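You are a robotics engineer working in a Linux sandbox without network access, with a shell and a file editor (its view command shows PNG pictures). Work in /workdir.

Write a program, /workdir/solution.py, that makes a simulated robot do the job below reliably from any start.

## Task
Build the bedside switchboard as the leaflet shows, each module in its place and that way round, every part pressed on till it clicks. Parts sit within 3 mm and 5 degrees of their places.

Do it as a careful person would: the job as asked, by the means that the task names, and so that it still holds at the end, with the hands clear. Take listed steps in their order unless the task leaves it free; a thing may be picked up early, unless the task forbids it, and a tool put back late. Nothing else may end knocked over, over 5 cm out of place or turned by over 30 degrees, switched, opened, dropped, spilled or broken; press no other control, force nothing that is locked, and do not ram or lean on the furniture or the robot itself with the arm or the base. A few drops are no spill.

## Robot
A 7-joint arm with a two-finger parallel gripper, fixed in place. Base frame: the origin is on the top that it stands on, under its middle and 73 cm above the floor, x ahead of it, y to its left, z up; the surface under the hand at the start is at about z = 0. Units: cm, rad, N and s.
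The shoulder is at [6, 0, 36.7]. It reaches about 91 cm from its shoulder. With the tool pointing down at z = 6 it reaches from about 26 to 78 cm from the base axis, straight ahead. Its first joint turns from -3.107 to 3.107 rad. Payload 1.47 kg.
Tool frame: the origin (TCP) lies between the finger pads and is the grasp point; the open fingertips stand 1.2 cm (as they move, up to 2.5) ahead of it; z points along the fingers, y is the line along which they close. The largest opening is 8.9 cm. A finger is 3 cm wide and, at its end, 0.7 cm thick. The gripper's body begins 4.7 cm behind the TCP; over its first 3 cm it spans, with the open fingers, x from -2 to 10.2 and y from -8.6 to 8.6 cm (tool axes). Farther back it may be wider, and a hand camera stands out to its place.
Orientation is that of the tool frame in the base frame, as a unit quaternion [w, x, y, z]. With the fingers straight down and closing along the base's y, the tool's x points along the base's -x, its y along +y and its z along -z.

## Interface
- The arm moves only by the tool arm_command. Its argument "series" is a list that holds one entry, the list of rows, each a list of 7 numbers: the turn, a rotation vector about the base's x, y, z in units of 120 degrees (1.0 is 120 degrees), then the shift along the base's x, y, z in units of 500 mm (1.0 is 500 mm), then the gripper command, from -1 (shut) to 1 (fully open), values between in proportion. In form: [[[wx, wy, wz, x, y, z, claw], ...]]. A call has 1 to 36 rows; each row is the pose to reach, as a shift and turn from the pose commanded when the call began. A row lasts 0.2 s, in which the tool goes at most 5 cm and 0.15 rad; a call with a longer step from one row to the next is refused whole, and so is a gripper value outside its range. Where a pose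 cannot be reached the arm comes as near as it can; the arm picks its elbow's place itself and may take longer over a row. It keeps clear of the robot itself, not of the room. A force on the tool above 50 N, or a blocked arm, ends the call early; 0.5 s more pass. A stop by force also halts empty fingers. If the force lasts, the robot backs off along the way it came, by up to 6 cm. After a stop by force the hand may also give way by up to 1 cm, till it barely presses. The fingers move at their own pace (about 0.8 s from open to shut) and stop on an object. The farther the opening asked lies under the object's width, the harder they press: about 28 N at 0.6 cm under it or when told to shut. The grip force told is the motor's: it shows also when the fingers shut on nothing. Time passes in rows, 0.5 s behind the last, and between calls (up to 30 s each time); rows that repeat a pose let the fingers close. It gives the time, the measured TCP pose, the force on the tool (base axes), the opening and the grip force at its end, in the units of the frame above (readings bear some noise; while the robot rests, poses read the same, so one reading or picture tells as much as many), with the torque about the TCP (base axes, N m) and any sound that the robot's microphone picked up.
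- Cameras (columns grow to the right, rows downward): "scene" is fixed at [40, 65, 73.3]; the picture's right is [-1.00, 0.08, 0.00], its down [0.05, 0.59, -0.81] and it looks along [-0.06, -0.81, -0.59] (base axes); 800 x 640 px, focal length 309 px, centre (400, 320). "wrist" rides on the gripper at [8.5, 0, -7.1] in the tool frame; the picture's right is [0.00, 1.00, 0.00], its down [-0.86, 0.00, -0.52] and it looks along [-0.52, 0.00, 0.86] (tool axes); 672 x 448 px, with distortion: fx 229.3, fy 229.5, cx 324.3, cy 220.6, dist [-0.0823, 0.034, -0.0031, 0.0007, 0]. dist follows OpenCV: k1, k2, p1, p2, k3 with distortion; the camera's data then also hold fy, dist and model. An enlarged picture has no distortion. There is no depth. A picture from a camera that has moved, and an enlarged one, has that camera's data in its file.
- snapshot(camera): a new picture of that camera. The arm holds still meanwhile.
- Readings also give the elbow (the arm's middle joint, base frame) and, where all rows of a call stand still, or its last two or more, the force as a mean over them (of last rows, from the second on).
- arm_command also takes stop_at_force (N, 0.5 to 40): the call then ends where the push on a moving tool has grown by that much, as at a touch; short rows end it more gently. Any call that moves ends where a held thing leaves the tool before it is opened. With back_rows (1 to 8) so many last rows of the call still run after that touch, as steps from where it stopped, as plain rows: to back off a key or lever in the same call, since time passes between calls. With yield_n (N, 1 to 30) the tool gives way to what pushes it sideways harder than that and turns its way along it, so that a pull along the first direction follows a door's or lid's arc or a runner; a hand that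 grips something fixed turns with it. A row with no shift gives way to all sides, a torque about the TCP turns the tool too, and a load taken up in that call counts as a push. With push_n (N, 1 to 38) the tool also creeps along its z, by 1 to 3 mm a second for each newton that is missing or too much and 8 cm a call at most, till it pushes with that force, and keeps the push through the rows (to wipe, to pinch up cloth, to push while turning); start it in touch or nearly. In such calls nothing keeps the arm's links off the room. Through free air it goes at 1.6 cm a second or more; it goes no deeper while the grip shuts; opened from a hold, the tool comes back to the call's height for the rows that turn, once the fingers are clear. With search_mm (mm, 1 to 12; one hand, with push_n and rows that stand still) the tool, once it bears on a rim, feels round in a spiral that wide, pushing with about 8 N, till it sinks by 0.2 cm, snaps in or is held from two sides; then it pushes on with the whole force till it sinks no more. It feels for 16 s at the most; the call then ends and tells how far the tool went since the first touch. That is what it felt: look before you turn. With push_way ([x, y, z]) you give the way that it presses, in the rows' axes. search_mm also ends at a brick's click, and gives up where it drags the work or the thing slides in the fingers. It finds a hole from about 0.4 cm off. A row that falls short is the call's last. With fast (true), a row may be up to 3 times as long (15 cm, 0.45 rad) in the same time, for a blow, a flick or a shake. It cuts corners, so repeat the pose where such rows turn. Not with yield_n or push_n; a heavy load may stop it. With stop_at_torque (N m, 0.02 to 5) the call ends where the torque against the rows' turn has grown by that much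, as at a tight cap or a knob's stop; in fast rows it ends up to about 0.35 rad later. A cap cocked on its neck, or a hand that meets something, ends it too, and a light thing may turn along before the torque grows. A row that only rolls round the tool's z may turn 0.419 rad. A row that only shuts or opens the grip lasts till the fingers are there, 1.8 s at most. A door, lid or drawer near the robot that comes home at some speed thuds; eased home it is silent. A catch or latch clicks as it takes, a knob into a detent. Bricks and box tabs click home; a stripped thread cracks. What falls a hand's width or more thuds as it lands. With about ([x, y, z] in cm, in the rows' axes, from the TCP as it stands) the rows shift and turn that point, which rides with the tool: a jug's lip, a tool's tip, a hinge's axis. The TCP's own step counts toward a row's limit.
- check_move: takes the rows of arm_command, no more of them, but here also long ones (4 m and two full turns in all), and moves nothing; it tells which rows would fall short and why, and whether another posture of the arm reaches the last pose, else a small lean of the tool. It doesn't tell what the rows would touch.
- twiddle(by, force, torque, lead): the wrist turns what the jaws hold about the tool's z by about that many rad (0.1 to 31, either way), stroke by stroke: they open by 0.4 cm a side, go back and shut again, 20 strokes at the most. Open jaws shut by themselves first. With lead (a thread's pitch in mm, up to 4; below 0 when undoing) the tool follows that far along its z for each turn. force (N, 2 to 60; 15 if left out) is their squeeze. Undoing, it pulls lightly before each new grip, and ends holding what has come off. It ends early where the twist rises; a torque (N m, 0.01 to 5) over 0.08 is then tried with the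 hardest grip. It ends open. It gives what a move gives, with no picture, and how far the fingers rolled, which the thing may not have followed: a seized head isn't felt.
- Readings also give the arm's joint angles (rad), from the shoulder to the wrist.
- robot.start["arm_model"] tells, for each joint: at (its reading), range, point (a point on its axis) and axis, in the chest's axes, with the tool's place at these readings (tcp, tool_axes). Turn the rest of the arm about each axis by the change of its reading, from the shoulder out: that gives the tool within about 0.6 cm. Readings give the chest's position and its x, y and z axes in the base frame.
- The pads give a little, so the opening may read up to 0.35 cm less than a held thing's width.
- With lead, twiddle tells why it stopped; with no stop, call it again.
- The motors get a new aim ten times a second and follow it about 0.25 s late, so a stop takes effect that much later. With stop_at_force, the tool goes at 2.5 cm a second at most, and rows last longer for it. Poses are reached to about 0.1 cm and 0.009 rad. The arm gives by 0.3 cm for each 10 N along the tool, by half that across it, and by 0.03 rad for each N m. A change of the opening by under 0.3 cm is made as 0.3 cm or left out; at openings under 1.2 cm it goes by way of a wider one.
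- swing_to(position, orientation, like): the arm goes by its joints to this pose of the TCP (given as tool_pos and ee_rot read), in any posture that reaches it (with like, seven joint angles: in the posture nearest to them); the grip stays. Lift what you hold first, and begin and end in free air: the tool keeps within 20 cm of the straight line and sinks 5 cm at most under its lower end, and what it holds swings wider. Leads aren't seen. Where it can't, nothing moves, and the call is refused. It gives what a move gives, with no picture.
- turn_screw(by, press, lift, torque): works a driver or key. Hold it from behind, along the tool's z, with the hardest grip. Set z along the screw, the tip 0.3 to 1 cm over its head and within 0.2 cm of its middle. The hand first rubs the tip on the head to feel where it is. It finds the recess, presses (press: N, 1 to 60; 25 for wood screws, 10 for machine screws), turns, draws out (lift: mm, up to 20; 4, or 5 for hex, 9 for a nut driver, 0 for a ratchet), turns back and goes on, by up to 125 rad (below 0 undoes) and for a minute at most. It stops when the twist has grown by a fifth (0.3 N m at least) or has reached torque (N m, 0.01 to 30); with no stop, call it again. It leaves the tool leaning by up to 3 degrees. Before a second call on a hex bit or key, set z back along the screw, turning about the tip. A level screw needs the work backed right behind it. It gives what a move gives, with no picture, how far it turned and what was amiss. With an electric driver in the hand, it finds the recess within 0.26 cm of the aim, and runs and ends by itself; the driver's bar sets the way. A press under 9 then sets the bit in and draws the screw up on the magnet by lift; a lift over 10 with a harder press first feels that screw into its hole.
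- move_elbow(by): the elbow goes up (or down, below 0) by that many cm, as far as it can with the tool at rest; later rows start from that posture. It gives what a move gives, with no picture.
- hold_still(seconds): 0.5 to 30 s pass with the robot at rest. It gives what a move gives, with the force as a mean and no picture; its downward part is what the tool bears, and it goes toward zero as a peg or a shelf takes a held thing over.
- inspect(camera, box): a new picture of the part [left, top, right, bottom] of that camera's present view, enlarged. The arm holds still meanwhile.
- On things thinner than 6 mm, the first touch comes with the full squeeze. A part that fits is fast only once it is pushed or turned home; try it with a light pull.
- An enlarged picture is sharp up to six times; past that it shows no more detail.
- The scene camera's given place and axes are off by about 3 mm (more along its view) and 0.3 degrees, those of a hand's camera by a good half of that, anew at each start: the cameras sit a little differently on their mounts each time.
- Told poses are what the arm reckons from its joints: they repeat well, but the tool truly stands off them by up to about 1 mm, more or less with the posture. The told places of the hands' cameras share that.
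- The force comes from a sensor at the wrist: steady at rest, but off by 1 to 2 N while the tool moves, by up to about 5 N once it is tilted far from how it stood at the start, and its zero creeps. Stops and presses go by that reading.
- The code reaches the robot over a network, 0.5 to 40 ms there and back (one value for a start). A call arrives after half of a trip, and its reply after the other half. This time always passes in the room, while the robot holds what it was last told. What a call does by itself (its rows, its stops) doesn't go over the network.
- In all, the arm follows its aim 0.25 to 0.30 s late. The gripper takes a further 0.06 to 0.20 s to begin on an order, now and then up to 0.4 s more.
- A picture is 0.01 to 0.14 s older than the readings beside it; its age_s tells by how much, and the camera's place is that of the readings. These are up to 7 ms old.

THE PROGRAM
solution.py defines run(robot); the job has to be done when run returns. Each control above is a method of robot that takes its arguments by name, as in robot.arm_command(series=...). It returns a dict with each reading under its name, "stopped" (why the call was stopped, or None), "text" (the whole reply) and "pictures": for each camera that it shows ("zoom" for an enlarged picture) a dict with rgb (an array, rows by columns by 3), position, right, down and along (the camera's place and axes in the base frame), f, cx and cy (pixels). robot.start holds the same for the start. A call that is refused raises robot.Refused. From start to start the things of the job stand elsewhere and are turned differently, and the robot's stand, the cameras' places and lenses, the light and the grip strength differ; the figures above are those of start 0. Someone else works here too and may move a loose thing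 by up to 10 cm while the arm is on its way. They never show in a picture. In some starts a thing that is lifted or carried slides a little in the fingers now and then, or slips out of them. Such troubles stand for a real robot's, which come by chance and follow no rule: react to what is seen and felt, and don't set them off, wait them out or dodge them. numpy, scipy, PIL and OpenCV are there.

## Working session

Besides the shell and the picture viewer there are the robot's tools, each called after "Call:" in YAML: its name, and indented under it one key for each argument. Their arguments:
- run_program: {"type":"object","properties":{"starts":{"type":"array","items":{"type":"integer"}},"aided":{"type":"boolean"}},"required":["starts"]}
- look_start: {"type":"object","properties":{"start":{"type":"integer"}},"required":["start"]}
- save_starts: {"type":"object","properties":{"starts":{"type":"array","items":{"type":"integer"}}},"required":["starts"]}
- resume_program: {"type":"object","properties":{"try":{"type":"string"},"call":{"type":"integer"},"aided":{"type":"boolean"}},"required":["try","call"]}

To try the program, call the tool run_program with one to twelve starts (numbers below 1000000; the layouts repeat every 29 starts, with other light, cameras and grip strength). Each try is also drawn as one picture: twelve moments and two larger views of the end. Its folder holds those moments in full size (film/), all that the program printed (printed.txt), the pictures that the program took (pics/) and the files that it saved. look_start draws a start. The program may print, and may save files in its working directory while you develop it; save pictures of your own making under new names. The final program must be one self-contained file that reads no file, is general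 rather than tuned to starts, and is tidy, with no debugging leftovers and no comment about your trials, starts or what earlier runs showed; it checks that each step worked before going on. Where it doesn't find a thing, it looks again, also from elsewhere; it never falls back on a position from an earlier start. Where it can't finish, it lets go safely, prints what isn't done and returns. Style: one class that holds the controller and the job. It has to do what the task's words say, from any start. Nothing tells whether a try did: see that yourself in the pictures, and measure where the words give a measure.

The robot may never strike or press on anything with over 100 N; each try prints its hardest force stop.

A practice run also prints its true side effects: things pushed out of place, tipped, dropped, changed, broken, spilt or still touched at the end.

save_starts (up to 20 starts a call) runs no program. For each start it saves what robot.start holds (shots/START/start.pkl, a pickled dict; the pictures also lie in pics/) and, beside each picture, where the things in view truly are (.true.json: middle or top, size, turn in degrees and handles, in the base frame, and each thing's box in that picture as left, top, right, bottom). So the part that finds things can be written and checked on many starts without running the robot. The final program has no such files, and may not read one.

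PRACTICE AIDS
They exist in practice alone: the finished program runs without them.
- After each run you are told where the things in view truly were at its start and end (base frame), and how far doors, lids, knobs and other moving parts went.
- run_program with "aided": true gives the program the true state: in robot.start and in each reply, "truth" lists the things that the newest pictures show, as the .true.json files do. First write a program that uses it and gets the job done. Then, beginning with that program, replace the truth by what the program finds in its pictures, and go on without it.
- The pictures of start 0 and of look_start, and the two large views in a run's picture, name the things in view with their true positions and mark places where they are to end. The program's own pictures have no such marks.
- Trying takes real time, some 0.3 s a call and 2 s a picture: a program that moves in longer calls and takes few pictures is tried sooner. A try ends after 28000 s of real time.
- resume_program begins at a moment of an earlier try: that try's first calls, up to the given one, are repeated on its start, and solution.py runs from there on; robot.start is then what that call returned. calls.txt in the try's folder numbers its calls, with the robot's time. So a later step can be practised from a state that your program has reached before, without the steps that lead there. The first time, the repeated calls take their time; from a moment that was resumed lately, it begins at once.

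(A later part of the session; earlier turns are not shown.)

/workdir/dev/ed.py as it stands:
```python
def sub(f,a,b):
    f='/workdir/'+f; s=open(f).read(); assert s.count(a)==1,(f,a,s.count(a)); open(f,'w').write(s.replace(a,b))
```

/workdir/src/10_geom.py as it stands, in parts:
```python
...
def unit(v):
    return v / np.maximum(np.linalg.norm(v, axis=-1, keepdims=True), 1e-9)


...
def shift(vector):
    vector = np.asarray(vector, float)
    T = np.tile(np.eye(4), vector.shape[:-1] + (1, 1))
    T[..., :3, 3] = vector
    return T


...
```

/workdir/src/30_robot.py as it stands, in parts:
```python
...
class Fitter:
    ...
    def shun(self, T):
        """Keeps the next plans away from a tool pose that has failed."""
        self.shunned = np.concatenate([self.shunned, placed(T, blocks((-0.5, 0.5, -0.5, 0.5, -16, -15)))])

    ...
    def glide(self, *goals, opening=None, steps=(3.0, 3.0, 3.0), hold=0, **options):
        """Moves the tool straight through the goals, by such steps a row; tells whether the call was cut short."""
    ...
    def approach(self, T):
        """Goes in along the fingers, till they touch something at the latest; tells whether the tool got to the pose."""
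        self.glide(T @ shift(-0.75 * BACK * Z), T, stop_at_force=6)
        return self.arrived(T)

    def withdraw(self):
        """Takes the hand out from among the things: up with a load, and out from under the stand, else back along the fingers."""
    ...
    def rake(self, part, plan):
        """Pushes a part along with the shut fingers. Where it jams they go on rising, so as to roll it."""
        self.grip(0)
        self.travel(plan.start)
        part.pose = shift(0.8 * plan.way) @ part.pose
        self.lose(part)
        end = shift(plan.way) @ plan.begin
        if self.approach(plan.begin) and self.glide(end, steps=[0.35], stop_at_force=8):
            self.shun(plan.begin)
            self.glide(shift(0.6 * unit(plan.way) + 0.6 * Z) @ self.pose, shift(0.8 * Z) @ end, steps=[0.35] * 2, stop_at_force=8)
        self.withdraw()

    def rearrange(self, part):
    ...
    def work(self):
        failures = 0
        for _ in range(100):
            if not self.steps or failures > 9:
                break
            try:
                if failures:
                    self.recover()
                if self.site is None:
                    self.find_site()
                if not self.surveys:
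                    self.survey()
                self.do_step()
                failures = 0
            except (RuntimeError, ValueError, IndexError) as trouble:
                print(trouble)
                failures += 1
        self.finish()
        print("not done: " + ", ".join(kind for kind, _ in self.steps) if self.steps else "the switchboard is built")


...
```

```bash
cd /workdir; sed -n 120,343p src/10_geom.py
```

```text
    a, b, Q = A[:, 4], B[:, 4], np.abs(R)
    by_a = np.abs(t) - a - (Q @ b[..., None])[..., 0]
    by_b = np.abs((t[:, None] @ R)[:, 0]) - b - (a[:, None] @ Q)[:, 0]
    i, j = [1, 2, 0], [2, 0, 1]
    by_edges = (np.abs(t[:, j, None] * R[:, i] - t[:, i, None] * R[:, j]) - a[:, i, None] * Q[:, j]
                - a[:, j, None] * Q[:, i] - b[:, None, i] * Q[:, :, j] - b[:, None, j] * Q[:, :, i] - 1e-4)
    by_edges = by_edges / np.sqrt(np.maximum(1 - R * R, 1e-6))
    return np.concatenate([by_a, by_b, by_edges.reshape(-1, 9)], 1).max(1)


def clearance(T, moving, fixed, limit=3.0):
    """For each pose, the gap between the blocks it carries and the fixed ones, up to a limit."""
    T = T.reshape(-1, 4, 4)
    gap = np.full(len(T), float(limit))
    radius = np.linalg.norm(moving[:, 4], axis=1)
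    if len(T):
        reach = (np.linalg.norm(moving[:, 0], axis=1) + radius).max() + limit
        middle = T[:, :3, 3].mean(0)
        fixed = fixed[distance(middle, fixed) < reach + np.linalg.norm(T[:, :3, 3] - middle, axis=1).max()]
    if len(T) and len(fixed):
        A = placed(T, moving)
        n, m, k = np.nonzero(distance(A[:, :, 0], fixed) < radius[:, None] + limit)
        np.minimum.at(gap, n, separation(A[n, m], fixed[k]))
    return gap


def hidden(points, eye, B):
    """Which points a block hides from the eye."""
    if not len(B):
        return np.zeros(points.shape[:-1], bool)
    start = in_blocks(points, B)
    way = in_blocks(np.asarray(eye, float), B) - start
    way[np.abs(way) < 1e-9] = 1e-9
    a, b = (-B[:, 4] - start) / way, (B[:, 4] - start) / way
    return (np.minimum(np.maximum(a, b).min(-1), 1) > np.maximum(np.minimum(a, b).max(-1), 0)).any(-1)


# ---------------------------------------------------------------------------------- the robot

LINKS = np.array([[6, 0, 36.7], [0, 0, 0], [0, 0, 29.3], [5.25, 0, 0], [-7.75, 0, 34.25],
                  [0, 0, 0], [-7.6, 0, 9.7], [0, 0, 15.0]])
SHOULDER = LINKS[0]
LOW = np.array([-2.6, -0.95, -1.3, 0.44, -2.4, -1.2, -3.0])
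HIGH = np.array([2.6, 1.9, 1.3, 3.13, 2.4, 2.3, 3.0])
DOWN = np.diag([-1.0, 1, -1, 1])
CAMERA = np.array([[0, -0.8564, -0.5164, 8.5], [1, 0, 0, 0], [0, -0.5164, 0.8564, -7.1], [0, 0, 0, 1]])
WIDEST, CRAMPED = 8.88, 2.9
POLE = blocks((-14, -7, 13, 20, 10, 110))
STAND = np.concatenate([
    blocks((-13.8, 14.05, -13.7, 21.6, 6.6, 10.3), (-1, 12.4, -6.4, 6.4, 10, 11.5), (1, 11, -5, 5, 10, 30), (0, 12, -7, 7, 27, 43)),
    POLE, placed(spin(Z, np.arange(4) * np.pi / 4), blocks((-12.6, 12.6, -5.2, 5.2, 0, 7)))[:, 0]])
KEEP_OUT = placed(shift(6 * X) @ spin(Z, np.arange(4) * np.pi / 4), blocks((-8.3, 8.3, -3.45, 3.45, 10, 43)))[:, 0]


def lead(opening):
    """How far the fingertips stand ahead of the TCP."""
    return float(np.interp(opening, [0, 0.8, 2.2, 4.4, 6.7, 8.9], [2.45, 2.52, 2.53, 2.39, 1.99, 1.27]))


def fingers(opening, shut=None):
    """Both fingers and their links; with shut, all that the pads sweep between the two openings."""
    shut = opening if shut is None else shut
    y, tip = opening / 2, lead(opening)
    one = [(-1.52, 1.52, shut / 2, y + 0.7, tip - 4.3, max(tip, lead(shut))),
           (-0.9, 0.9, y, y + 1.45, tip - 4.5, tip - 0.95), (-1.5, 1.5, y, y + 1.9, tip - 5.6, tip - 3.9),
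           (-1.1, 1.1, y, y + 3.6, tip - 8, tip - 5.2), (-0.9, 0.9, y, 6.1 + 0.6 * y, -9, tip - 6.3)]
    return blocks(*one, *[(a, b, -c, -d, e, f) for a, b, c, d, e, f in one])


HAND = np.concatenate([
    blocks((-2.4, 3.1, -5.3, 5.3, -8.4, -4.7), (-3.9, 3.9, -5.3, 5.3, -19.5, -8.4), (-5.8, -3, -2.8, 2.8, -12.3, -8.2)),
    placed(CAMERA, blocks((-1.6, 1.6, -1.5, 1.5, -3.0, 0.0), (-0.7, 0.7, -1, 7.5, -3.2, -1.0)))])


def hand(opening, shut=None):
    return np.concatenate([fingers(opening, shut), HAND])


def arm(q):
    """For joint angles (n, 7): the tool's poses, and a point on each joint's axis and that axis."""
    x, y, z = (np.tile(v, (len(q), 1)) for v in (X, Y, Z))
    p, points, axes = 0, [], []
    for i, link in enumerate(LINKS):
        p = p + x * link[0] + y * link[1] + z * link[2]
        if i == 7:
            break
        c, s = np.cos(q[:, i, None]), np.sin(q[:, i, None])
        points.append(p)
        axes.append(y if i % 2 else z)
        x, y, z = (c * x - s * z, y, s * x + c * z) if i % 2 else (c * x + s * y, c * y - s * x, z)
    T = shift(p)
    T[:, :3, :3] = np.stack([-x, -y, z], 2)
    return T, np.stack(points, 1), np.stack(axes, 1)


def settle_joints(T, q, rounds=18):
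    """Joint angles for the poses T, sought from q on, and whether they reach them."""
    q = np.clip(q, LOW, HIGH)
    ease = np.array([1, 1, 0.25, 1, 1, 1, 1])
    for k in range(rounds + 1):
        now, points, axes = arm(q)
        error = np.concatenate([(T - now)[:, :3, 3] / 25, rotation_vector(T @ inverse(now))], 1)
        if k == rounds:
            break
        J = np.concatenate([np.cross(axes, now[:, None, :3, 3] - points) / 25, axes], 2)
        pull = (J @ error[..., None])[..., 0]
        free = ease * ~(((q <= LOW) & (pull < 0)) | ((q >= HIGH) & (pull > 0)))
        J = J * free[..., None]
        damping = 2e-5 + 0.05 * (error ** 2).sum(1)[:, None, None]
        step = free * (J @ np.linalg.solve(J.transpose(0, 2, 1) @ J + damping * np.eye(6), error[..., None]))[..., 0]
        q = np.clip(q + step / np.maximum(1, np.abs(step).max(1, keepdims=True) / 0.5), LOW, HIGH)
    return q, np.linalg.norm(error, axis=1) < 2e-3


def posture_guess(T, flipped):
    """Joint angles with the elbow up that come near the poses T, the wrist flipped or not."""
    q = np.zeros((len(T), 7))
    behind = at(T, [0, 0, -24.7]) - SHOULDER
    wrist = behind - 7.6 * unit(behind * [1, 1, 0])
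    upper, fore = np.hypot(5.25, 29.3), np.hypot(7.75, 34.25)
    for _ in range(3):
        out, far = np.hypot(wrist[:, 0], wrist[:, 1]), np.clip(np.linalg.norm(wrist, axis=1), 14, 64.6)
        q[:, 0] = np.arctan2(wrist[:, 1], wrist[:, 0])
        q[:, 1] = np.arctan2(out, wrist[:, 2]) - np.arccos((upper ** 2 + far ** 2 - fore ** 2) / (2 * upper * far)) - 0.177
        q[:, 3] = np.arccos((far ** 2 - upper ** 2 - fore ** 2) / (2 * upper * fore)) + 0.4
        forearm = spin(Z, q[:, 0]) @ spin(Y, q[:, 1] + q[:, 3])
        M = forearm.transpose(0, 2, 1)[:, :3, :3] @ (T[:, :3, :3] * [-1, -1, 1])
        sign = -1 if flipped else 1
        q[:, 4] = np.arctan2(sign * M[:, 1, 2], sign * M[:, 0, 2])
        q[:, 5] = sign * np.arccos(np.clip(M[:, 2, 2], -1, 1))
        q[:, 6] = np.arctan2(sign * M[:, 2, 1], -sign * M[:, 2, 0])
        wrist = 0.3 * wrist + 0.7 * (behind + 7.6 * (T @ spin(Z, np.pi - q[:, 6]))[:, :3, 0])
    return q


def hand_clearance(T, moving, fixed, limit=3.0):
    """The gap to the blocks and the stand. The zone that the robot keeps clear round its column is a margin in itself."""
    return np.minimum(clearance(T, moving, np.concatenate([STAND, fixed]), limit), 8 * clearance(T, moving, KEEP_OUT, limit / 8))


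def arm_clearance(q, fixed):
    """The gap between the arm's links, taken as balls, and the blocks."""
    _, points, axes = arm(q)
    elbow, wrist = points[:, 3], points[:, 5]
    balls = [(0.5 * (points[:, 1] + elbow), 8), (elbow, 9), (wrist - 28 * axes[:, 4], 6), (wrist - 19 * axes[:, 4], 5.5),
             (wrist - 9 * axes[:, 4], 5.5), (wrist, 6), (points[:, 6] - 8 * axes[:, 6], 5), (points[:, 6], 4)]
    middles, radii = np.stack([b[0] for b in balls], 1), np.array([b[1] for b in balls])
    gap = np.minimum((distance(middles, fixed).min(2) - radii).min(1), distance(elbow, POLE)[:, 0] - 4.5)
    return np.minimum(gap, (distance(middles[:, 3:], STAND).min(2) - radii[3:]).min(1))


def awkwardness(q):
    """A cost for postures near the joints' limits, with the elbow near the pole or with the wrist twisted."""
    room = np.minimum(q - LOW, HIGH - q)
    twist = 0.25 * np.abs(q[:, 4]) + 0.8 * np.abs(q[:, 2]) + 2 * np.clip(0.4 - q[:, 5], 0, 0.5)
    return (np.maximum(0, 0.3 - room) * 4).sum(1) + twist + 0.3 * np.maximum(0, 11.5 - distance(arm(q)[1][:, 3], POLE)[:, 0])


def postures(T, fixed, near):
    """The best posture for each pose and its cost, which is infinite where there is none."""
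    q, cost = np.zeros((len(T), 7)), np.full(len(T), np.inf)
    sought = np.flatnonzero(np.linalg.norm(at(T, [0, 0, -24.7]) - SHOULDER, axis=1) < 72.5)
    if len(sought):
        both = np.concatenate([T[sought]] * 2)
        found, reached = settle_joints(both, np.concatenate([posture_guess(T[sought], f) for f in (False, True)]))
        price = awkwardness(found)
        price[~reached | (price > CRAMPED) | (arm_clearance(found, fixed) < 1.0)] = np.inf
        price += 0.35 * np.abs(found - near).max(1)
        best = price.reshape(2, -1).argmin(0) * len(sought) + np.arange(len(sought))
        q[sought], cost[sought] = found[best], price[best]
    return q, cost


def sweep(start, end):
    """The postures that a swing passes through."""
    return np.linspace(start, end, int(np.abs(end - start).max() / 0.035) + 2)


def shortest_way(stops, passable):
    """The stops on a short way from the first posture to the second, or None. Legs are tested only when needed."""
    lengths = np.linalg.norm((stops[:, None] - stops) * [1.5, 1.5, 1, 1, 0.6, 0.6, 0.4], axis=2)
    costs, proven = 0.7 + lengths + 0.15 * lengths ** 2, set()
    for _ in range(costs.size):
        before, way = dijkstra(costs, indices=1, return_predecessors=True)[1], [0]
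        if before[0] < 0:
            break
        for _ in stops:
            way += [before[way[-1]]] if way[-1] != 1 else []
        for leg in set(zip(way, way[1:])) - proven:
            if not passable(*stops[list(leg)]):
                costs[leg] = costs[leg[::-1]] = np.inf
                break
            proven.add(leg)
        else:
            return stops[way[1:]]
    return None


def route(start, goal, moving, fixed):
    """Postures to swing through from start to goal, clear of the fixed blocks, or None."""
    def gaps(q):
        return np.minimum(hand_clearance(arm(q)[0], moving, fixed), arm_clearance(q, fixed) + 1)

    def free(q):
        away = np.linalg.norm(arm(q)[0][:, None, :3, 3] - places, axis=2)
        return gaps(q) > np.minimum(2.3, (spare + 0.1 * away).min(1))

    ends = np.array([start, goal])
    places, spare = arm(ends)[0][:, :3, 3], gaps(ends) - 0.25
    if free(sweep(start, goal)).all():
        return [goal]
    bases = np.linspace(start, goal, 5)
    T = arm(bases)[0]
    inward = (42 - np.linalg.norm(T[:, :2, 3], axis=1, keepdims=True)) * unit(T[:, :3, 3] * [1, 1, 0])
    moves = [-7 * T[:, :3, 2]] + [up * Z + draw * inward for up, draw in ((6, 0), (11, 0.3), (15, 0.75), (21, 1))]
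    raised = settle_joints((shift(moves) @ T).reshape(-1, 4, 4), np.tile(bases, (len(moves), 1)), 8)[0]
    chance = np.random.default_rng(0)
    for spread in (0, 0.6, 1, 1.5):
        strays = raised + chance.normal(0, spread * np.array([0.25, 0.2, 0, 0.25, 0.35, 0.35, 0.35]), raised.shape)
        stops = np.clip(np.concatenate([raised[-10:], strays]) if spread else raised, LOW, HIGH)
        way = shortest_way(np.concatenate([ends, stops[free(stops)]]), lambda a, b: free(sweep(a, b)).all())
        if way is not None:
            return way
    return None
```

```bash
cd /workdir/dev; python3 - <<'EOF'
from ed import sub
sub('src/30_robot.py', '''Where it jams they go on rising, so as to roll it."""''', '''Where it jams they rise as they go on, so as to roll it."""''')
sub('src/30_robot.py', '''        end = shift(plan.way) @ plan.begin
        if self.approach(plan.begin) and self.glide(end, steps=[0.35], stop_at_force=8):
            self.shun(plan.begin)
            self.glide(shift(0.6 * unit(plan.way) + 0.6 * Z) @ self.pose, shift(0.8 * Z) @ end, steps=[0.35] * 2, stop_at_force=8)
        self.withdraw()
''', '''        end, rolling = shift(plan.way) @ plan.begin, shift([[0.65, 0.6], [0.15, 0.6], [0.15, 0]] @ np.array([unit(plan.way), Z]))
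        for _ in range(10 if self.approach(plan.begin) else 0):
            if not self.glide(end, steps=[0.35], stop_at_force=8):
                break
            if self.glide(*rolling @ self.pose, steps=[0.35] * 3, stop_at_force=8):
                self.shun(plan.begin)
                break
        self.withdraw()
''')
sub('src/30_robot.py', "failures > 9", "failures > 11")
EOF
timeout 500 python3 t_mock.py 9 | grep -v "^('" | tail; python3 - <<'EOF'
from lib import *
print(shift([[0.65, 0.6], [0.15, 0.6], [0.15, 0]] @ np.array([unit(np.array([3,4,0.])), Z]))[:,:3,3])
EOF
cd ..; dev/build.sh 3300 dev/log_tail.py
```

```text
   put switch [-36.   10.    1.7] 1.0 44.0
   put dimmer [-36.    8.    2.8] 0.0 43.0
   put dimmer [-50.  12.   0.] 1.0 52.0
   put red [-36.   10.    2.8] 0.0 44.0
   put red [-36.   10.    1.7] 1.0 44.0
   put switch [-36.   10.    2.8] 0.0 44.0
   put switch [-36.   10.    1.7] 1.0 44.0
   put knob [22.   -8.    2.05] 0.92 53.0
the switchboard is built
9 calls 355 sim 509 cpu 41
[[0.39 0.52 0.6 ]
 [0.09 0.12 0.6 ]
 [0.09 0.12 0.  ]]
1957 solution.py
```

Call:
run_program:
  starts: [20,21,22,23,24,25,26,27,28,96]

```text
start 20: the program ran to its end; ended at 1052 s after 520 calls; force stops 1, the hardest at 50 N; side effects: none; picture: runs/027_start20/film.png
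truly, at the start (base frame, cm): grid frame middle [21.8, 34.7, 2.4], turned 106.0 degrees; indicator module middle [47.2, 51.0, 1.8], turned 111.0 degrees; white switch module middle [46.5, 35.5, 3.5], turned -90.0 degrees; white switch module middle [47.8, -7.5, 2.8], turned -62.0 degrees; white switch module middle [45.5, -33.3, 2.8], turned 157.0 degrees; white switch module middle [45.5, 12.4, 2.8], turned -104.0 degrees; dimmer module middle [47.4, 2.1, 2.8], turned -176.0 degrees; fan regulator module middle [47.5, 24.5, 2.8], turned 178.0 degrees; three-pin module middle [42.8, -15.6, 3.4], turned 67.0 degrees; red switch module middle [52.6, -32.2, 2.1], turned 6.0 degrees; charger module middle [40.8, 39.7, 2.8], turned 2.0 degrees; blank module middle [41.6, 24.9, 2.8], turned 99.0 degrees; cover plate middle [30.5, -21.5, 2.5], turned -90.0 degrees; small knob middle [15.2, 16.8, 0.8], turned 80.0 degrees; small knob middle [20.4, 12.1, 2.5], turned -100.0 degrees; switchboard leaflet middle [62.3, 4.8, 13.3], turned -91.0 degrees
truly, at the end (base frame, cm): indicator module middle [36.5, 11.3, 6.9], turned 90.0 degrees; white switch module middle [36.5, 9.0, 6.9], turned -90.0 degrees; white switch module middle [36.5, 6.7, 6.9], turned -90.0 degrees; white switch module middle [29.4, 4.4, 6.9], turned -90.0 degrees; white switch module middle [36.5, 4.4, 6.9], turned -90.0 degrees; dimmer module middle [36.4, 2.1, 7.3], turned -90.0 degrees; fan regulator module middle [36.5, -0.2, 7.3], turned 90.0 degrees; three-pin module middle [29.4, 10.1, 6.8], turned -90.0 degrees; red switch module middle [29.4, 6.7, 6.9], turned -90.0 degrees; charger module middle [29.5, 2.1, 6.8], turned -90.0 degrees; blank module middle [29.5, -0.2, 6.8], turned 90.0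 degrees; cover plate middle [32.9, 5.5, 7.5], turned -90.0 degrees; small knob middle [36.5, -0.2, 9.2], turned 56.0 degrees; small knob middle [36.4, 2.1, 9.2], turned 162.0 degrees; surface case middle [32.9, 5.5, 4.5], turned -90.0 degrees; electrics board middle [35.0, 5.5, 1.5], turned -90.0 degrees
the cover slipped out of the fingers
the switchboard is built
sim 1052 calls 520

start 21: the program ran to its end; ended at 1006 s after 562 calls; force stops 6, the hardest at 59 N; side effects: none; picture: runs/027_start21/film.png
truly, at the start (base frame, cm): grid frame middle [19.1, 50.7, 2.2], turned 63.0 degrees; indicator module middle [44.3, 69.2, 1.8], turned 4.0 degrees; white switch module middle [45.8, 60.2, 2.8], turned -104.0 degrees; white switch module middle [46.5, 13.5, 3.5], turned -90.0 degrees; white switch module middle [43.1, -9.4, 2.8], turned -164.0 degrees; white switch module middle [47.4, 28.0, 2.8], turned 167.0 degrees; dimmer module middle [44.3, 18.7, 2.8], turned 90.0 degrees; fan regulator module middle [44.1, 42.6, 2.8], turned 129.0 degrees; three-pin module middle [46.5, 4.0, 3.4], turned -90.0 degrees; red switch module middle [42.8, -16.7, 2.2], turned -96.0 degrees; charger module middle [45.8, 53.5, 2.8], turned -77.0 degrees; blank module middle [36.7, 43.1, 2.8], turned -46.0 degrees; cover plate middle [30.5, -1.5, 2.5], turned -90.0 degrees; small knob middle [19.3, 35.7, 2.5], turned -120.0 degrees; small knob middle [17.2, 26.5, 0.8], turned 65.0 degrees; surface case middle [33.0, 25.5, 4.5], turned -90.0 degrees
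truly, at the end (base frame, cm): indicator module middle [36.5, 31.2, 6.9], turned 90.0 degrees; white switch module middle [36.5, 26.6, 6.9], turned -90.0 degrees; white switch module middle [36.5, 28.9, 6.9], turned -90.0 degrees; white switch module middle [36.5, 24.3, 6.9], turned -90.0 degrees; white switch module middle [29.5, 24.3, 6.9], turned 90.0 degrees; dimmer module middle [36.4, 22.0, 7.3], turned 90.0 degrees; fan regulator module middle [36.4, 19.7, 7.3], turned 90.0 degrees; three-pin module middle [29.4, 30.1, 6.8], turned -90.0 degrees; red switch module middle [29.5, 26.6, 6.9], turned 90.0 degrees; charger module middle [29.4, 22.0, 6.8], turned -90.0 degrees; blank module middle [29.4, 19.7, 6.8], turned -90.0 degrees; cover plate middle [32.9, 25.4, 7.5], turned -90.0 degrees; small knob middle [36.4, 19.7, 9.2], turned -164.0 degrees; small knob middle [36.4, 22.0, 9.2], turned -23.0 degrees; surface case middle [32.9, 25.4, 4.5], turned -90.0 degrees; electrics board middle [35.0, 25.5, 1.5], turned -90.0 degrees
the switch slipped out of the fingers
the charger is no longer where it was
the cover slipped out of the fingers
the switchboard is built
sim 1006 calls 562

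start 22: the program ran to its end; ended at 1099 s after 547 calls; force stops 0; side effects: none; picture: runs/027_start22/film.png
truly, at the start (base frame, cm): grid frame middle [23.4, 41.8, 2.4], turned -146.0 degrees; indicator module middle [55.6, 43.8, 1.1], turned 11.0 degrees; white switch module middle [47.6, 60.7, 1.1], turned -129.0 degrees; white switch module middle [47.6, 5.9, 2.8], turned 39.0 degrees; white switch module middle [39.7, -28.0, 1.1], turned 24.0 degrees; white switch module middle [42.9, 36.5, 2.8], turned 25.0 degrees; dimmer module middle [44.2, 16.2, 2.8], turned -67.0 degrees; fan regulator module middle [46.1, 31.3, 2.8], turned -87.0 degrees; three-pin module middle [46.1, -2.8, 3.4], turned 22.0 degrees; red switch module middle [49.4, -28.1, 1.8], turned -157.0 degrees; charger module middle [38.1, 61.0, 1.7], turned 88.0 degrees; blank module middle [45.0, 21.8, 2.8], turned 113.0 degrees; cover plate middle [30.5, -11.5, 2.5], turned -90.0 degrees; small knob middle [22.0, 10.5, 2.5], turned 80.0 degrees; small knob middle [21.1, 5.0, 2.5], turned -49.0 degrees; switchboard leaflet middle [62.0, 15.5, 13.3], turned -90.0 degrees
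truly, at the end (base frame, cm): grid frame middle [32.9, 15.4, 6.6], turned -90.0 degrees; indicator module middle [36.5, 21.2, 6.9], turned -90.0 degrees; white switch module middle [36.4, 18.9, 6.9], turned -90.0 degrees; white switch module middle [29.5, 14.3, 6.9], turned 90.0 degrees; white switch module middle [36.5, 16.6, 6.9], turned -90.0 degrees; white switch module middle [36.5, 14.3, 6.9], turned 90.0 degrees; dimmer module middle [36.5, 12.0, 7.3], turned -90.0 degrees; fan regulator module middle [36.5, 9.7, 7.3], turned -90.0 degrees; three-pin module middle [29.4, 20.1, 6.8], turned -90.0 degrees; red switch module middle [29.5, 16.6, 6.9], turned -90.0 degrees; charger module middle [29.5, 12.0, 6.8], turned 90.0 degrees; blank module middle [29.5, 9.7, 6.8], turned 90.0 degrees; cover plate middle [32.9, 15.4, 7.5], turned -90.0 degrees; small knob middle [36.4, 9.7, 9.2], turned 44.0 degrees; small knob middle [36.5, 12.0, 9.2], turned -96.0 degrees; surface case middle [32.9, 15.4, 4.5], turned -90.0 degrees
the switch slipped out of the fingers
the switchboard is built
sim 1099 calls 547

start 23: the program crashed; ended at 1769 s after 694 calls; force stops 1, the hardest at 50 N; side effects: sb fan is still touched; picture: runs/027_start23/film.png
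truly, at the start (base frame, cm): grid frame middle [14.2, 54.2, 2.4], turned -6.0 degrees; indicator module middle [36.7, 73.7, 1.9], turned 98.0 degrees; white switch module middle [38.8, 61.8, 2.8], turned 135.0 degrees; white switch module middle [31.1, 48.5, 2.8], turned -111.0 degrees; white switch module middle [38.5, -3.6, 2.8], turned -157.0 degrees; white switch module middle [39.7, 35.7, 2.8], turned -25.0 degrees; dimmer module middle [39.2, 29.0, 2.8], turned 80.0 degrees; fan regulator module middle [40.1, 43.8, 2.8], turned 149.0 degrees; three-pin module middle [39.1, 14.7, 3.4], turned 143.0 degrees; red switch module middle [38.4, -14.1, 1.1], turned 11.0 degrees; charger module middle [45.0, 55.5, 2.8], turned 5.0 degrees; blank module middle [39.9, 23.8, 2.8], turned -136.0 degrees; cover plate middle [25.5, 3.5, 2.5], turned -90.0 degrees; small knob middle [16.4, 26.5, 2.5], turned -160.0 degrees; small knob middle [14.4, 38.4, 2.5], turned 102.0 degrees; switchboard leaflet middle [58.0, 26.4, 13.3], turned -88.0 degrees
truly, at the end (base frame, cm): grid frame middle [28.0, 30.5, 6.6], turned -90.0 degrees; indicator module middle [31.5, 36.2, 6.9], turned -90.0 degrees; white switch module middle [31.5, 33.9, 6.9], turned 90.0 degrees; white switch module middle [31.5, 31.6, 6.9], turned -90.0 degrees; white switch module middle [31.5, 29.3, 6.9], turned -90.0 degrees; white switch module middle [17.9, 52.3, 2.8], turned 0.0 degrees; dimmer module middle [31.5, 27.0, 7.3], turned 90.0 degrees; fan regulator module middle [40.0, 44.1, 2.8], turned 153.0 degrees; three-pin module middle [39.1, 14.7, 3.4], turned 143.0 degrees; red switch module middle [38.4, -14.1, 1.1], turned 11.0 degrees; charger module middle [45.2, 55.6, 2.8], turned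 7.0 degrees; blank module middle [4.0, 46.2, 1.1], turned -90.0 degrees; cover plate middle [25.5, 3.5, 2.5], turned -90.0 degrees; small knob middle [16.4, 26.5, 2.5], turned -160.0 degrees; small knob middle [14.4, 38.4, 2.5], turned 102.0 degrees; electrics board middle [30.0, 30.5, 1.5], turned -90.0 degrees
the grid won't click home
the switch slipped out of the fingers
the switch won't go into its place
the switch won't go into its place
the switch won't go into its place
the switch slipped out of the fingers
Timeout (0:55:00)!
Thread 0x00007f6aa9d68780 (most recent call first):
  File "solution.py", line 1907 in call
  File "solution.py", line 1279 in glide
  File "solution.py", line 1611 in pick
  File "solution.py", line 1678 in rearrange
  File "solution.py", line 1690 in <genexpr>
  File "solution.py", line 1690 in free
  File "solution.py", line 1828 in do_step
  File "solution.py", line 1950 in do_step
  File "solution.py", line 1876 in work
  File "solution.py", line 1955 in run
  File "<frozen runpy>", line 88 in _run_code
  File "<frozen runpy>", line 203 in _run_module_as_main

start 24: the program did not end by itself; ended at 71 s after 45 calls; force stops 0; side effects: none; picture: runs/027_start24/film.png
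truly, at the start (base frame, cm): grid frame middle [53.3, 21.6, 2.4], turned 154.0 degrees; indicator module middle [74.3, 14.5, 2.8], turned -12.0 degrees; white switch module middle [82.3, 15.9, 1.1], turned 23.0 degrees; white switch module middle [39.7, -26.3, 2.8], turned -132.0 degrees; white switch module middle [34.5, -39.7, 2.1], turned -39.0 degrees; white switch module middle [48.5, -14.8, 2.8], turned -121.0 degrees; dimmer module middle [44.1, -18.7, 2.8], turned 97.0 degrees; fan regulator module middle [58.1, -6.4, 2.8], turned -71.0 degrees; three-pin module middle [35.7, -30.1, 3.4], turned -135.0 degrees; red switch module middle [27.9, -43.0, 2.8], turned 80.0 degrees; charger module middle [67.9, 3.6, 2.8], turned 160.0 degrees; blank module middle [55.9, 1.4, 2.8], turned -60.0 degrees; cover plate middle [20.5, -22.6, 2.5], turned -135.0 degrees; small knob middle [42.3, 14.4, 2.5], turned -146.0 degrees; small knob middle [63.8, 6.1, 2.5], turned -44.0 degrees; yellow tray middle [52.3, -44.6, 61.7], turned -135.0 degrees
truly, at the end (base frame, cm): grid frame middle [53.3, 21.6, 2.4], turned 154.0 degrees; indicator module middle [74.3, 14.5, 2.8], turned -12.0 degrees; white switch module middle [82.3, 15.9, 1.1], turned 23.0 degrees; white switch module middle [39.7, -26.3, 2.8], turned -132.0 degrees; white switch module middle [34.5, -39.7, 2.1], turned -39.0 degrees; white switch module middle [48.5, -14.8, 2.8], turned -121.0 degrees; dimmer module middle [44.1, -18.7, 2.8], turned 97.0 degrees; fan regulator module middle [58.1, -6.4, 2.8], turned -71.0 degrees; three-pin module middle [35.7, -30.1, 3.4], turned -135.0 degrees; red switch module middle [27.9, -43.0, 2.8], turned 80.0 degrees; charger module middle [67.9, 3.6, 2.8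], turned 160.0 degrees; blank module middle [55.9, 1.4, 2.8], turned -60.0 degrees; cover plate middle [20.5, -22.6, 2.5], turned -135.0 degrees; small knob middle [42.3, 14.4, 2.5], turned -146.0 degrees; small knob middle [63.8, 6.1, 2.5], turned -44.0 degrees; surface case middle [41.4, -5.3, 4.5], turned -135.0 degrees

start 25: the program ran to its end; ended at 930 s after 503 calls; force stops 0; side effects: none; picture: runs/027_start25/film.png
truly, at the start (base frame, cm): grid frame middle [56.8, 24.8, 2.4], turned -134.0 degrees; indicator module middle [83.7, 12.7, 2.8], turned -173.0 degrees; white switch module middle [80.1, 24.9, 1.1], turned -9.0 degrees; white switch module middle [60.4, -4.0, 2.8], turned 64.0 degrees; white switch module middle [27.3, -34.1, 2.8], turned -108.0 degrees; white switch module middle [56.1, -9.8, 2.8], turned -21.0 degrees; dimmer module middle [49.3, -13.6, 2.8], turned -128.0 degrees; fan regulator module middle [67.2, 1.4, 3.9], turned -135.0 degrees; three-pin module middle [41.9, -24.8, 3.4], turned -30.0 degrees; red switch module middle [24.1, -42.2, 1.1], turned 37.0 degrees; charger module middle [71.4, 5.6, 3.4], turned -135.0 degrees; blank module middle [57.9, 3.8, 2.8], turned 31.0 degrees; cover plate middle [24.0, -19.1, 2.5], turned -135.0 degrees; small knob middle [43.1, 12.1, 2.5], turned -68.0 degrees; small knob middle [43.6, 18.2, 0.8], turned -20.0 degrees; surface case middle [44.9, -1.8, 4.5], turned -135.0 degrees
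truly, at the end (base frame, cm): indicator module middle [51.4, -0.2, 6.9], turned 45.0 degrees; white switch module middle [49.8, -1.9, 6.9], turned -135.0 degrees; white switch module middle [48.1, -3.5, 6.9], turned 45.0 degrees; white switch module middle [46.5, -5.1, 6.9], turned -135.0 degrees; white switch module middle [41.6, -0.1, 6.9], turned -135.0 degrees; dimmer module middle [44.8, -6.7, 7.3], turned -135.0 degrees; fan regulator module middle [43.2, -8.3, 7.3], turned -134.0 degrees; three-pin module middle [45.6, 3.9, 6.8], turned -135.0 degrees; red switch module middle [43.2, 1.5, 6.9], turned 44.0 degrees; charger module middle [39.9, -1.8, 6.8], turned -136.0 degrees; blank module middle [38.3, -3.4, 6.8], turned 45.0 degrees; cover plate middle [44.8, -1.8, 7.5], turned -135.0 degrees; small knob middle [44.8, -6.7, 9.2], turned -154.0 degrees; small knob middle [43.2, -8.3, 9.2], turned -113.0 degrees; surface case middle [44.8, -1.8, 4.5], turned -135.0 degrees; electrics board middle [46.3, -3.2, 1.5], turned -135.0 degrees
the grid is no longer where it was
the switchboard is built
sim 930 calls 503

start 26: the program ran to its end; ended at 1273 s after 661 calls; force stops 0; side effects: none; picture: runs/027_start26/film.png
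truly, at the start (base frame, cm): grid frame middle [17.3, 25.4, 2.4], turned 46.0 degrees; indicator module middle [19.1, 46.5, 1.1], turned 25.0 degrees; white switch module middle [29.2, 41.7, 2.8], turned -146.0 degrees; white switch module middle [54.5, 9.1, 2.8], turned -150.0 degrees; white switch module middle [78.6, -17.0, 1.9], turned -53.0 degrees; white switch module middle [28.2, 17.9, 2.8], turned -60.0 degrees; dimmer module middle [47.1, 17.8, 2.8], turned 140.0 degrees; fan regulator module middle [33.4, 22.8, 2.8], turned 146.0 degrees; three-pin module middle [63.1, -1.1, 3.4], turned 22.0 degrees; red switch module middle [79.4, -8.7, 2.8], turned -42.0 degrees; charger module middle [10.7, 41.4, 1.1], turned 119.0 degrees; blank module middle [38.3, 27.5, 2.8], turned 114.0 degrees; cover plate middle [58.0, -14.8, 2.5], turned -45.0 degrees; small knob middle [32.0, 32.0, 2.5], turned -91.0 degrees; small knob middle [38.3, -10.5, 2.5], turned 146.0 degrees; switchboard leaflet middle [59.1, 29.9, 13.3], turned -47.0 degrees
truly, at the end (base frame, cm): grid frame middle [40.6, 6.0, 6.6], turned -45.0 degrees; indicator module middle [39.0, 12.5, 6.9], turned 135.0 degrees; white switch module middle [43.9, 7.7, 6.9], turned 135.0 degrees; white switch module middle [38.9, 2.7, 6.9], turned -45.0 degrees; white switch module middle [40.6, 10.9, 6.9], turned 135.0 degrees; white switch module middle [42.3, 9.3, 6.9], turned -45.0 degrees; dimmer module middle [45.5, 6.0, 7.3], turned 135.0 degrees; fan regulator module middle [47.1, 4.4, 7.3], turned -45.0 degrees; three-pin module middle [34.9, 6.8, 6.8], turned -45.0 degrees; red switch module middle [37.3, 4.3, 6.9], turned -45.0 degrees; charger module middle [40.6, 1.1, 6.8], turned 135.0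 degrees; blank module middle [42.2, -0.5, 6.8], turned -45.0 degrees; cover plate middle [40.6, 6.0, 7.5], turned -45.0 degrees; small knob middle [45.5, 6.0, 9.2], turned -156.0 degrees; small knob middle [47.1, 4.4, 9.2], turned 179.0 degrees; surface case middle [40.6, 6.0, 4.5], turned -45.0 degrees
the switch slipped out of the fingers
the socket slipped out of the fingers
the switch slipped out of the fingers
the blank slipped out of the fingers
the cover slipped out of the fingers
the switchboard is built
sim 1273 calls 661

start 27: the program ran to its end; ended at 1050 s after 541 calls; force stops 0; side effects: none; picture: runs/027_start27/film.png
truly, at the start (base frame, cm): grid frame middle [27.5, 31.7, 2.4], turned -44.0 degrees; indicator module middle [45.2, 38.8, 2.0], turned 97.0 degrees; white switch module middle [48.0, 27.7, 2.8], turned 73.0 degrees; white switch module middle [43.5, -17.4, 2.8], turned 175.0 degrees; white switch module middle [49.8, -36.2, 2.8], turned -22.0 degrees; white switch module middle [46.3, 5.8, 2.8], turned 69.0 degrees; dimmer module middle [46.3, -9.5, 2.8], turned 111.0 degrees; fan regulator module middle [29.0, 9.4, 2.8], turned 103.0 degrees; three-pin module middle [47.0, -24.4, 3.4], turned -172.0 degrees; red switch module middle [47.2, -48.1, 1.1], turned -82.0 degrees; charger module middle [44.0, 19.6, 2.8], turned -17.0 degrees; blank module middle [38.5, 9.0, 2.8], turned 73.0 degrees; cover plate middle [30.5, -31.5, 2.5], turned -90.0 degrees; small knob middle [22.4, 9.4, 2.5], turned -7.0 degrees; small knob middle [17.4, 11.9, 0.9], turned -91.0 degrees; surface case middle [33.0, -4.5, 4.5], turned -90.0 degrees
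truly, at the end (base frame, cm): indicator module middle [36.5, 1.3, 6.9], turned 90.0 degrees; white switch module middle [36.5, -1.0, 6.9], turned 90.0 degrees; white switch module middle [36.5, -3.3, 6.9], turned -90.0 degrees; white switch module middle [36.5, -5.6, 6.9], turned 90.0 degrees; white switch module middle [29.5, -5.6, 6.9], turned 90.0 degrees; dimmer module middle [36.5, -7.9, 7.3], turned 90.0 degrees; fan regulator module middle [36.5, -10.2, 7.3], turned 90.0 degrees; three-pin module middle [29.4, 0.2, 6.8], turned -90.0 degrees; red switch module middle [29.4, -3.3, 6.9], turned -90.0 degrees; charger module middle [29.5, -7.9, 6.8], turned -90.0 degrees; blank module middle [29.5, -10.2, 6.8], turned 90.0 degrees; cover plate middle [32.9, -4.4, 7.5], turned -90.0 degrees; small knob middle [36.4, -7.9, 9.2], turned -138.0 degrees; small knob middle [36.5, -10.2, 9.2], turned -158.0 degrees; surface case middle [32.9, -4.4, 4.5], turned -90.0 degrees; electrics board middle [35.0, -4.5, 1.5], turned -90.0 degrees
the dimmer is no longer where it was
the switchboard is built
sim 1050 calls 541

start 28: the program ran to its end; ended at 953 s after 526 calls; force stops 0; side effects: none; picture: runs/027_start28/film.png
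truly, at the start (base frame, cm): grid frame middle [52.3, 29.8, 2.4], turned 116.0 degrees; indicator module middle [77.3, 19.0, 2.8], turned 27.0 degrees; white switch module middle [66.2, 10.2, 2.8], turned -139.0 degrees; white switch module middle [34.5, -18.7, 2.8], turned 89.0 degrees; white switch module middle [28.4, -34.9, 2.8], turned -71.0 degrees; white switch module middle [55.2, -3.5, 3.5], turned -135.0 degrees; dimmer module middle [50.9, -7.8, 3.9], turned -135.0 degrees; fan regulator module middle [54.1, 8.9, 2.8], turned -137.0 degrees; three-pin module middle [47.1, -12.9, 3.4], turned 23.0 degrees; red switch module middle [14.1, -34.0, 1.8], turned -123.0 degrees; charger module middle [76.2, 6.3, 1.7], turned -24.0 degrees; blank module middle [59.4, 0.7, 3.4], turned -135.0 degrees; cover plate middle [20.5, -15.6, 2.5], turned -135.0 degrees; small knob middle [40.5, 16.7, 2.5], turned 130.0 degrees; small knob middle [26.9, 1.4, 2.5], turned -143.0 degrees; surface case middle [41.4, 1.8, 4.5], turned -135.0 degrees
truly, at the end (base frame, cm): indicator module middle [47.8, 3.3, 6.9], turned 45.0 degrees; white switch module middle [43.0, -1.6, 6.9], turned 45.0 degrees; white switch module middle [44.6, 0.1, 6.9], turned 45.0 degrees; white switch module middle [38.0, 3.4, 6.9], turned 45.0 degrees; white switch module middle [46.2, 1.7, 6.9], turned -135.0 degrees; dimmer module middle [41.4, -3.2, 7.3], turned -135.0 degrees; fan regulator module middle [39.7, -4.8, 7.3], turned -135.0 degrees; three-pin module middle [42.1, 7.5, 6.8], turned -135.0 degrees; red switch module middle [39.6, 5.0, 6.9], turned -135.0 degrees; charger module middle [36.4, 1.7, 6.8], turned 45.0 degrees; blank module middle [34.8, 0.1, 6.8], turned -135.0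 degrees; cover plate middle [41.3, 1.7, 7.5], turned -135.0 degrees; small knob middle [39.7, -4.8, 9.2], turned 69.0 degrees; small knob middle [41.4, -3.2, 9.2], turned -96.0 degrees; surface case middle [41.3, 1.7, 4.5], turned -135.0 degrees; electrics board middle [42.8, 0.3, 1.5], turned -135.0 degrees
the cover can't be reached
the cover can't be reached
the cover can't be reached
the cover won't go into its place
the switchboard is built
sim 953 calls 525

start 96: the program crashed; ended at 2059 s after 983 calls; force stops 0; side effects: none; picture: runs/027_start96/film.png
truly, at the start (base frame, cm): grid frame middle [11.3, 31.4, 2.4], turned -28.0 degrees; indicator module middle [18.6, 43.4, 2.3], turned 140.0 degrees; white switch module middle [26.5, 43.8, 2.8], turned 160.0 degrees; white switch module middle [55.0, 13.2, 2.8], turned 174.0 degrees; white switch module middle [79.6, -15.3, 2.1], turned -45.0 degrees; white switch module middle [46.0, 19.8, 3.5], turned -45.0 degrees; dimmer module middle [35.8, 20.6, 2.8], turned 165.0 degrees; fan regulator module middle [37.5, 28.3, 3.9], turned -45.0 degrees; three-pin module middle [62.2, -1.6, 3.4], turned -59.0 degrees; red switch module middle [78.7, -2.7, 1.8], turned 63.0 degrees; charger module middle [33.2, 32.5, 3.4], turned -45.0 degrees; blank module middle [41.7, 24.0, 3.4], turned -45.0 degrees; cover plate middle [58.0, -14.8, 2.5], turned -45.0 degrees; small knob middle [16.3, 8.6, 0.9], turned 145.0 degrees; small knob middle [33.5, -5.7, 2.5], turned 3.0 degrees; surface case middle [40.7, 6.0, 4.5], turned -45.0 degrees
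truly, at the end (base frame, cm): grid frame middle [40.6, 6.0, 6.6], turned -45.0 degrees; indicator module middle [39.0, 12.6, 6.9], turned -45.0 degrees; white switch module middle [43.9, 7.7, 6.9], turned 135.0 degrees; white switch module middle [42.3, 9.3, 6.9], turned 135.0 degrees; white switch module middle [38.9, 2.7, 6.9], turned 135.0 degrees; white switch module middle [40.6, 10.9, 6.9], turned -45.0 degrees; dimmer module middle [45.5, 6.1, 7.3], turned 134.0 degrees; fan regulator module middle [47.1, 4.4, 7.3], turned -45.0 degrees; three-pin module middle [34.8, 6.8, 6.8], turned -45.0 degrees; red switch module middle [37.3, 4.4, 6.9], turned 135.0 degrees; charger module middle [33.3, 32.3, 3.4], turned -38.0 degrees; blank module middle [41.7, 24.0, 3.4], turned -45.0 degrees; cover plate middle [58.0, -14.8, 2.5], turned -45.0 degrees; small knob middle [40.5, -36.3, 0.8], turned -125.0 degrees; small knob middle [33.5, -5.7, 2.5], turned 3.0 degrees; surface case middle [40.6, 6.0, 4.5], turned -45.0 degrees
the indicator slipped out of the fingers
the switch slipped out of the fingers
the fingers met something by the dimmer
the red slipped out of the fingers
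the fingers met something by the red
the fingers met something by the red
the charger can't be reached
the charger can't be reached
the charger is no longer where it was
the charger can't be reached
the charger is no longer where it was
the charger can't be reached
the charger can't be reached
the charger can't be reached
the charger can't be reached
Timeout (0:55:00)!
Thread 0x00007fc81ff34780 (most recent call first):
  File "solution.py", line 1907 in call
  File "solution.py", line 1315 in swing
  File "solution.py", line 1332 in <genexpr>
  File "solution.py", line 1332 in travel
  File "solution.py", line 1376 in look
  File "solution.py", line 1423 in views_of
  File "solution.py", line 1431 in survey
  File "solution.py", line 1495 in account_for_parts
  File "solution.py", line 1706 in next_part
  File "solution.py", line 1820 in do_step
  File "solution.py", line 1950 in do_step
  File "solution.py", line 1876 in work
  File "solution.py", line 1955 in run
  File "<frozen runpy>", line 88 in _run_code
  File "<frozen runpy>", line 203 in _run_module_as_main
```

```bash
cd /workdir; echo "#### 24"; tail -32 runs/027_start24/log.txt | cut -c1-170; cat runs/027_start24/printed.txt | tail; tail -3 runs/027_start24/calls.txt; free -m; dmesg 2>/dev/null | tail -5; ls -la --time-style=full-iso runs/027_start*/log.txt runs/027_start*/solution.py | cut -c30-
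```

```text
#### 24
34 30.6 <genexpr><travel<look  [ 39.38 -12.5   25.27] w 8.88 F [-0.1  0.1 -0.1]   
35 photo views_of<survey [81, 0, 355, 287]
36 photo views_of<survey [292, 51, 437, 276]
37 32.0 <genexpr><travel<look  [38.09 -7.53 36.34] w 8.88 F [0.6 0.2 0.1]   
38 34.2 <genexpr><travel<look  [44.48 11.48 26.21] w 8.88 F [0.2 0.  0.4]   
39 photo views_of<survey [301, 0, 487, 245]
40 photo views_of<survey [22, 33, 339, 296]
   confirm grid [-27.5  -10.59   2.37] up 1.00 m 0.85 moved [ 0. -0. -0.] True 
   confirm cover [26.98 -2.51  2.45] up 1.00 m 0.95 moved [ 0. -0. -0.] True 
   stock grid [-27.5  -10.59   2.37] up 1.00 m 0.85
   stock cover [26.98 -2.51  2.45] up 1.00 m 0.95
   stock switch [-44.07  14.03   1.07] up 0.04 m 0.87
   stock dimmer [ 7.2  11.06  2.77] up 0.04 m 0.83
   stock charger [-25.11  12.48   2.77] up 0.04 m 0.81
   stock blank [-15.04   5.55   2.77] up 0.04 m 0.81
   stock indicator [-37.33   9.35   2.77] up 0.04 m 0.79
   stock fan [-10.83  13.12   2.77] up 0.04 m 0.79
   stock red [35.99 17.05  2.77] up 0.04 m 0.77
   stock switch [ 1.77 11.77  2.77] up 0.04 m 0.77
   stock switch [16.22 13.69  2.77] up 0.04 m 0.76
   stock switch [29.14 19.47  2.03] up 0.08 m 0.63
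   stock knob [-23.89   7.79   2.45] up 1.00 m 0.78
   stock knob [-14.65 -13.31   2.45] up 1.00 m 0.76
   stock socket [21.5  13.55  3.35] up 1.00 m 0.86
   missing []
== step 0 grid call 40 cpu 40
41 65.2 <genexpr><travel<view_from_above  [40.26  3.51 19.68] w 8.88 F [ 0.8  0.1 -0.4]   
42 67.2 <genexpr><travel<view_from_above  [-0.02  0.   20.95] w 8.88 F [ 0.3 -0.1 -0.3]   
43 photo view_from_above<check_work [210, 49, 438, 270]
44 71.5 <genexpr><travel<view_from_above  [-0.01  0.04 21.03] w 8.88 F [ 0.4  0.1 -0.3]   
45 photo view_from_above<check_work [210, 50, 437, 270]
   seat [ 0.01 -0.01  0.  ] -0.0028 
43 67.2 s inspect
44 71.5 s swing_to
45 71.5 s inspect
               total        used        free      shared  buff/cache   available
Mem:            3984         292        3766          13          99        3692
Swap:              0           0           0
03 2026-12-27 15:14:35.141627020 +0000 runs/027_start20/log.txt
90 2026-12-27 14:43:27.495633385 +0000 runs/027_start20/solution.py
29 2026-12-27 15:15:18.433628846 +0000 runs/027_start21/log.txt
90 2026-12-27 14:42:40.150041321 +0000 runs/027_start21/solution.py
25 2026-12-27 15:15:22.637629023 +0000 runs/027_start22/log.txt
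90 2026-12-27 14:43:04.546861201 +0000 runs/027_start22/solution.py
19 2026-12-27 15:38:04.341686458 +0000 runs/027_start23/log.txt
90 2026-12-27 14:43:04.802531714 +0000 runs/027_start23/solution.py
97 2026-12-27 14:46:21.037555565 +0000 runs/027_start24/log.txt
90 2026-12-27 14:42:40.173329428 +0000 runs/027_start24/solution.py
37 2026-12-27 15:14:13.101626090 +0000 runs/027_start25/log.txt
90 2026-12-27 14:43:28.090366391 +0000 runs/027_start25/solution.py
27 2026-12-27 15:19:12.145638703 +0000 runs/027_start26/log.txt
90 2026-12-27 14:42:40.389533652 +0000 runs/027_start26/solution.py
73 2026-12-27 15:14:30.997626845 +0000 runs/027_start27/log.txt
90 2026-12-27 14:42:37.741417008 +0000 runs/027_start27/solution.py
20 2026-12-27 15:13:32.617624383 +0000 runs/027_start28/log.txt
90 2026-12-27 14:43:01.790319269 +0000 runs/027_start28/solution.py
60 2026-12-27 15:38:04.077686446 +0000 runs/027_start96/log.txt
90 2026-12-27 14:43:04.171028912 +0000 runs/027_start96/solution.py
```

```bash
cd /workdir; echo "#### 23"; grep -n "!!\|== step" runs/027_start23/log.txt | cut -c1-170; echo "#### 96"; grep -n "!!\|== step" runs/027_start96/log.txt | cut -c1-170
```

```text
#### 23
80:== step 0 grid call 60 cpu 62
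153:!!  the grid won't click home
154:== step 0 grid call 129 cpu 78
195:== step 1 indicator call 169 cpu 91
246:== step 2 switch call 214 cpu 92
280:== step 3 switch call 243 cpu 93
307:!!  the switch slipped out of the fingers
308:== step 3 switch call 266 cpu 94
480:!!  the switch won't go into its place
486:== step 3 switch call 402 cpu 137
517:!!  the switch won't go into its place
523:== step 3 switch call 433 cpu 138
554:!!  the switch won't go into its place
560:== step 3 switch call 464 cpu 138
568:!!  the switch slipped out of the fingers
569:== step 3 switch call 470 cpu 138
708:== step 4 switch call 572 cpu 189
747:== step 5 dimmer call 606 cpu 190
837:== step 6 fan call 685 cpu 254
#### 96
71:== step 0 grid call 50 cpu 53
208:== step 1 indicator call 169 cpu 191
252:!!  the indicator slipped out of the fingers
253:== step 1 indicator call 207 cpu 193
296:== step 2 switch call 245 cpu 212
318:== step 3 switch call 263 cpu 212
330:!!  the switch slipped out of the fingers
331:== step 3 switch call 272 cpu 213
389:== step 4 switch call 321 cpu 216
424:== step 5 dimmer call 351 cpu 217
448:!!  the fingers met something by the dimmer
449:== step 5 dimmer call 371 cpu 219
514:== step 6 fan call 427 cpu 239
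536:== step 7 socket call 445 cpu 239
558:== step 8 red call 463 cpu 240
570:!!  the red slipped out of the fingers
571:== step 8 red call 472 cpu 241
607:!!  the fingers met something by the red
608:== step 8 red call 501 cpu 244
640:!!  the fingers met something by the red
641:== step 8 red call 527 cpu 246
699:== step 9 switch call 577 cpu 249
735:== step 10 charger call 608 cpu 250
864:!!  the charger can't be reached
865:== step 10 charger call 711 cpu 335
875:!!  the charger can't be reached
876:== step 10 charger call 717 cpu 357
939:!!  the charger is no longer where it was
941:== step 10 charger call 768 cpu 372
1001:!!  the charger can't be reached
1002:== step 10 charger call 816 cpu 404
1058:!!  the charger is no longer where it was
1059:== step 10 charger call 859 cpu 414
1130:!!  the charger can't be reached
1131:== step 10 charger call 915 cpu 465
1141:!!  the charger can't be reached
1142:== step 10 charger call 921 cpu 488
1194:!!  the charger can't be reached
1195:== step 10 charger call 961 cpu 516
1205:!!  the charger can't be reached
1206:== step 10 charger call 967 cpu 539
```

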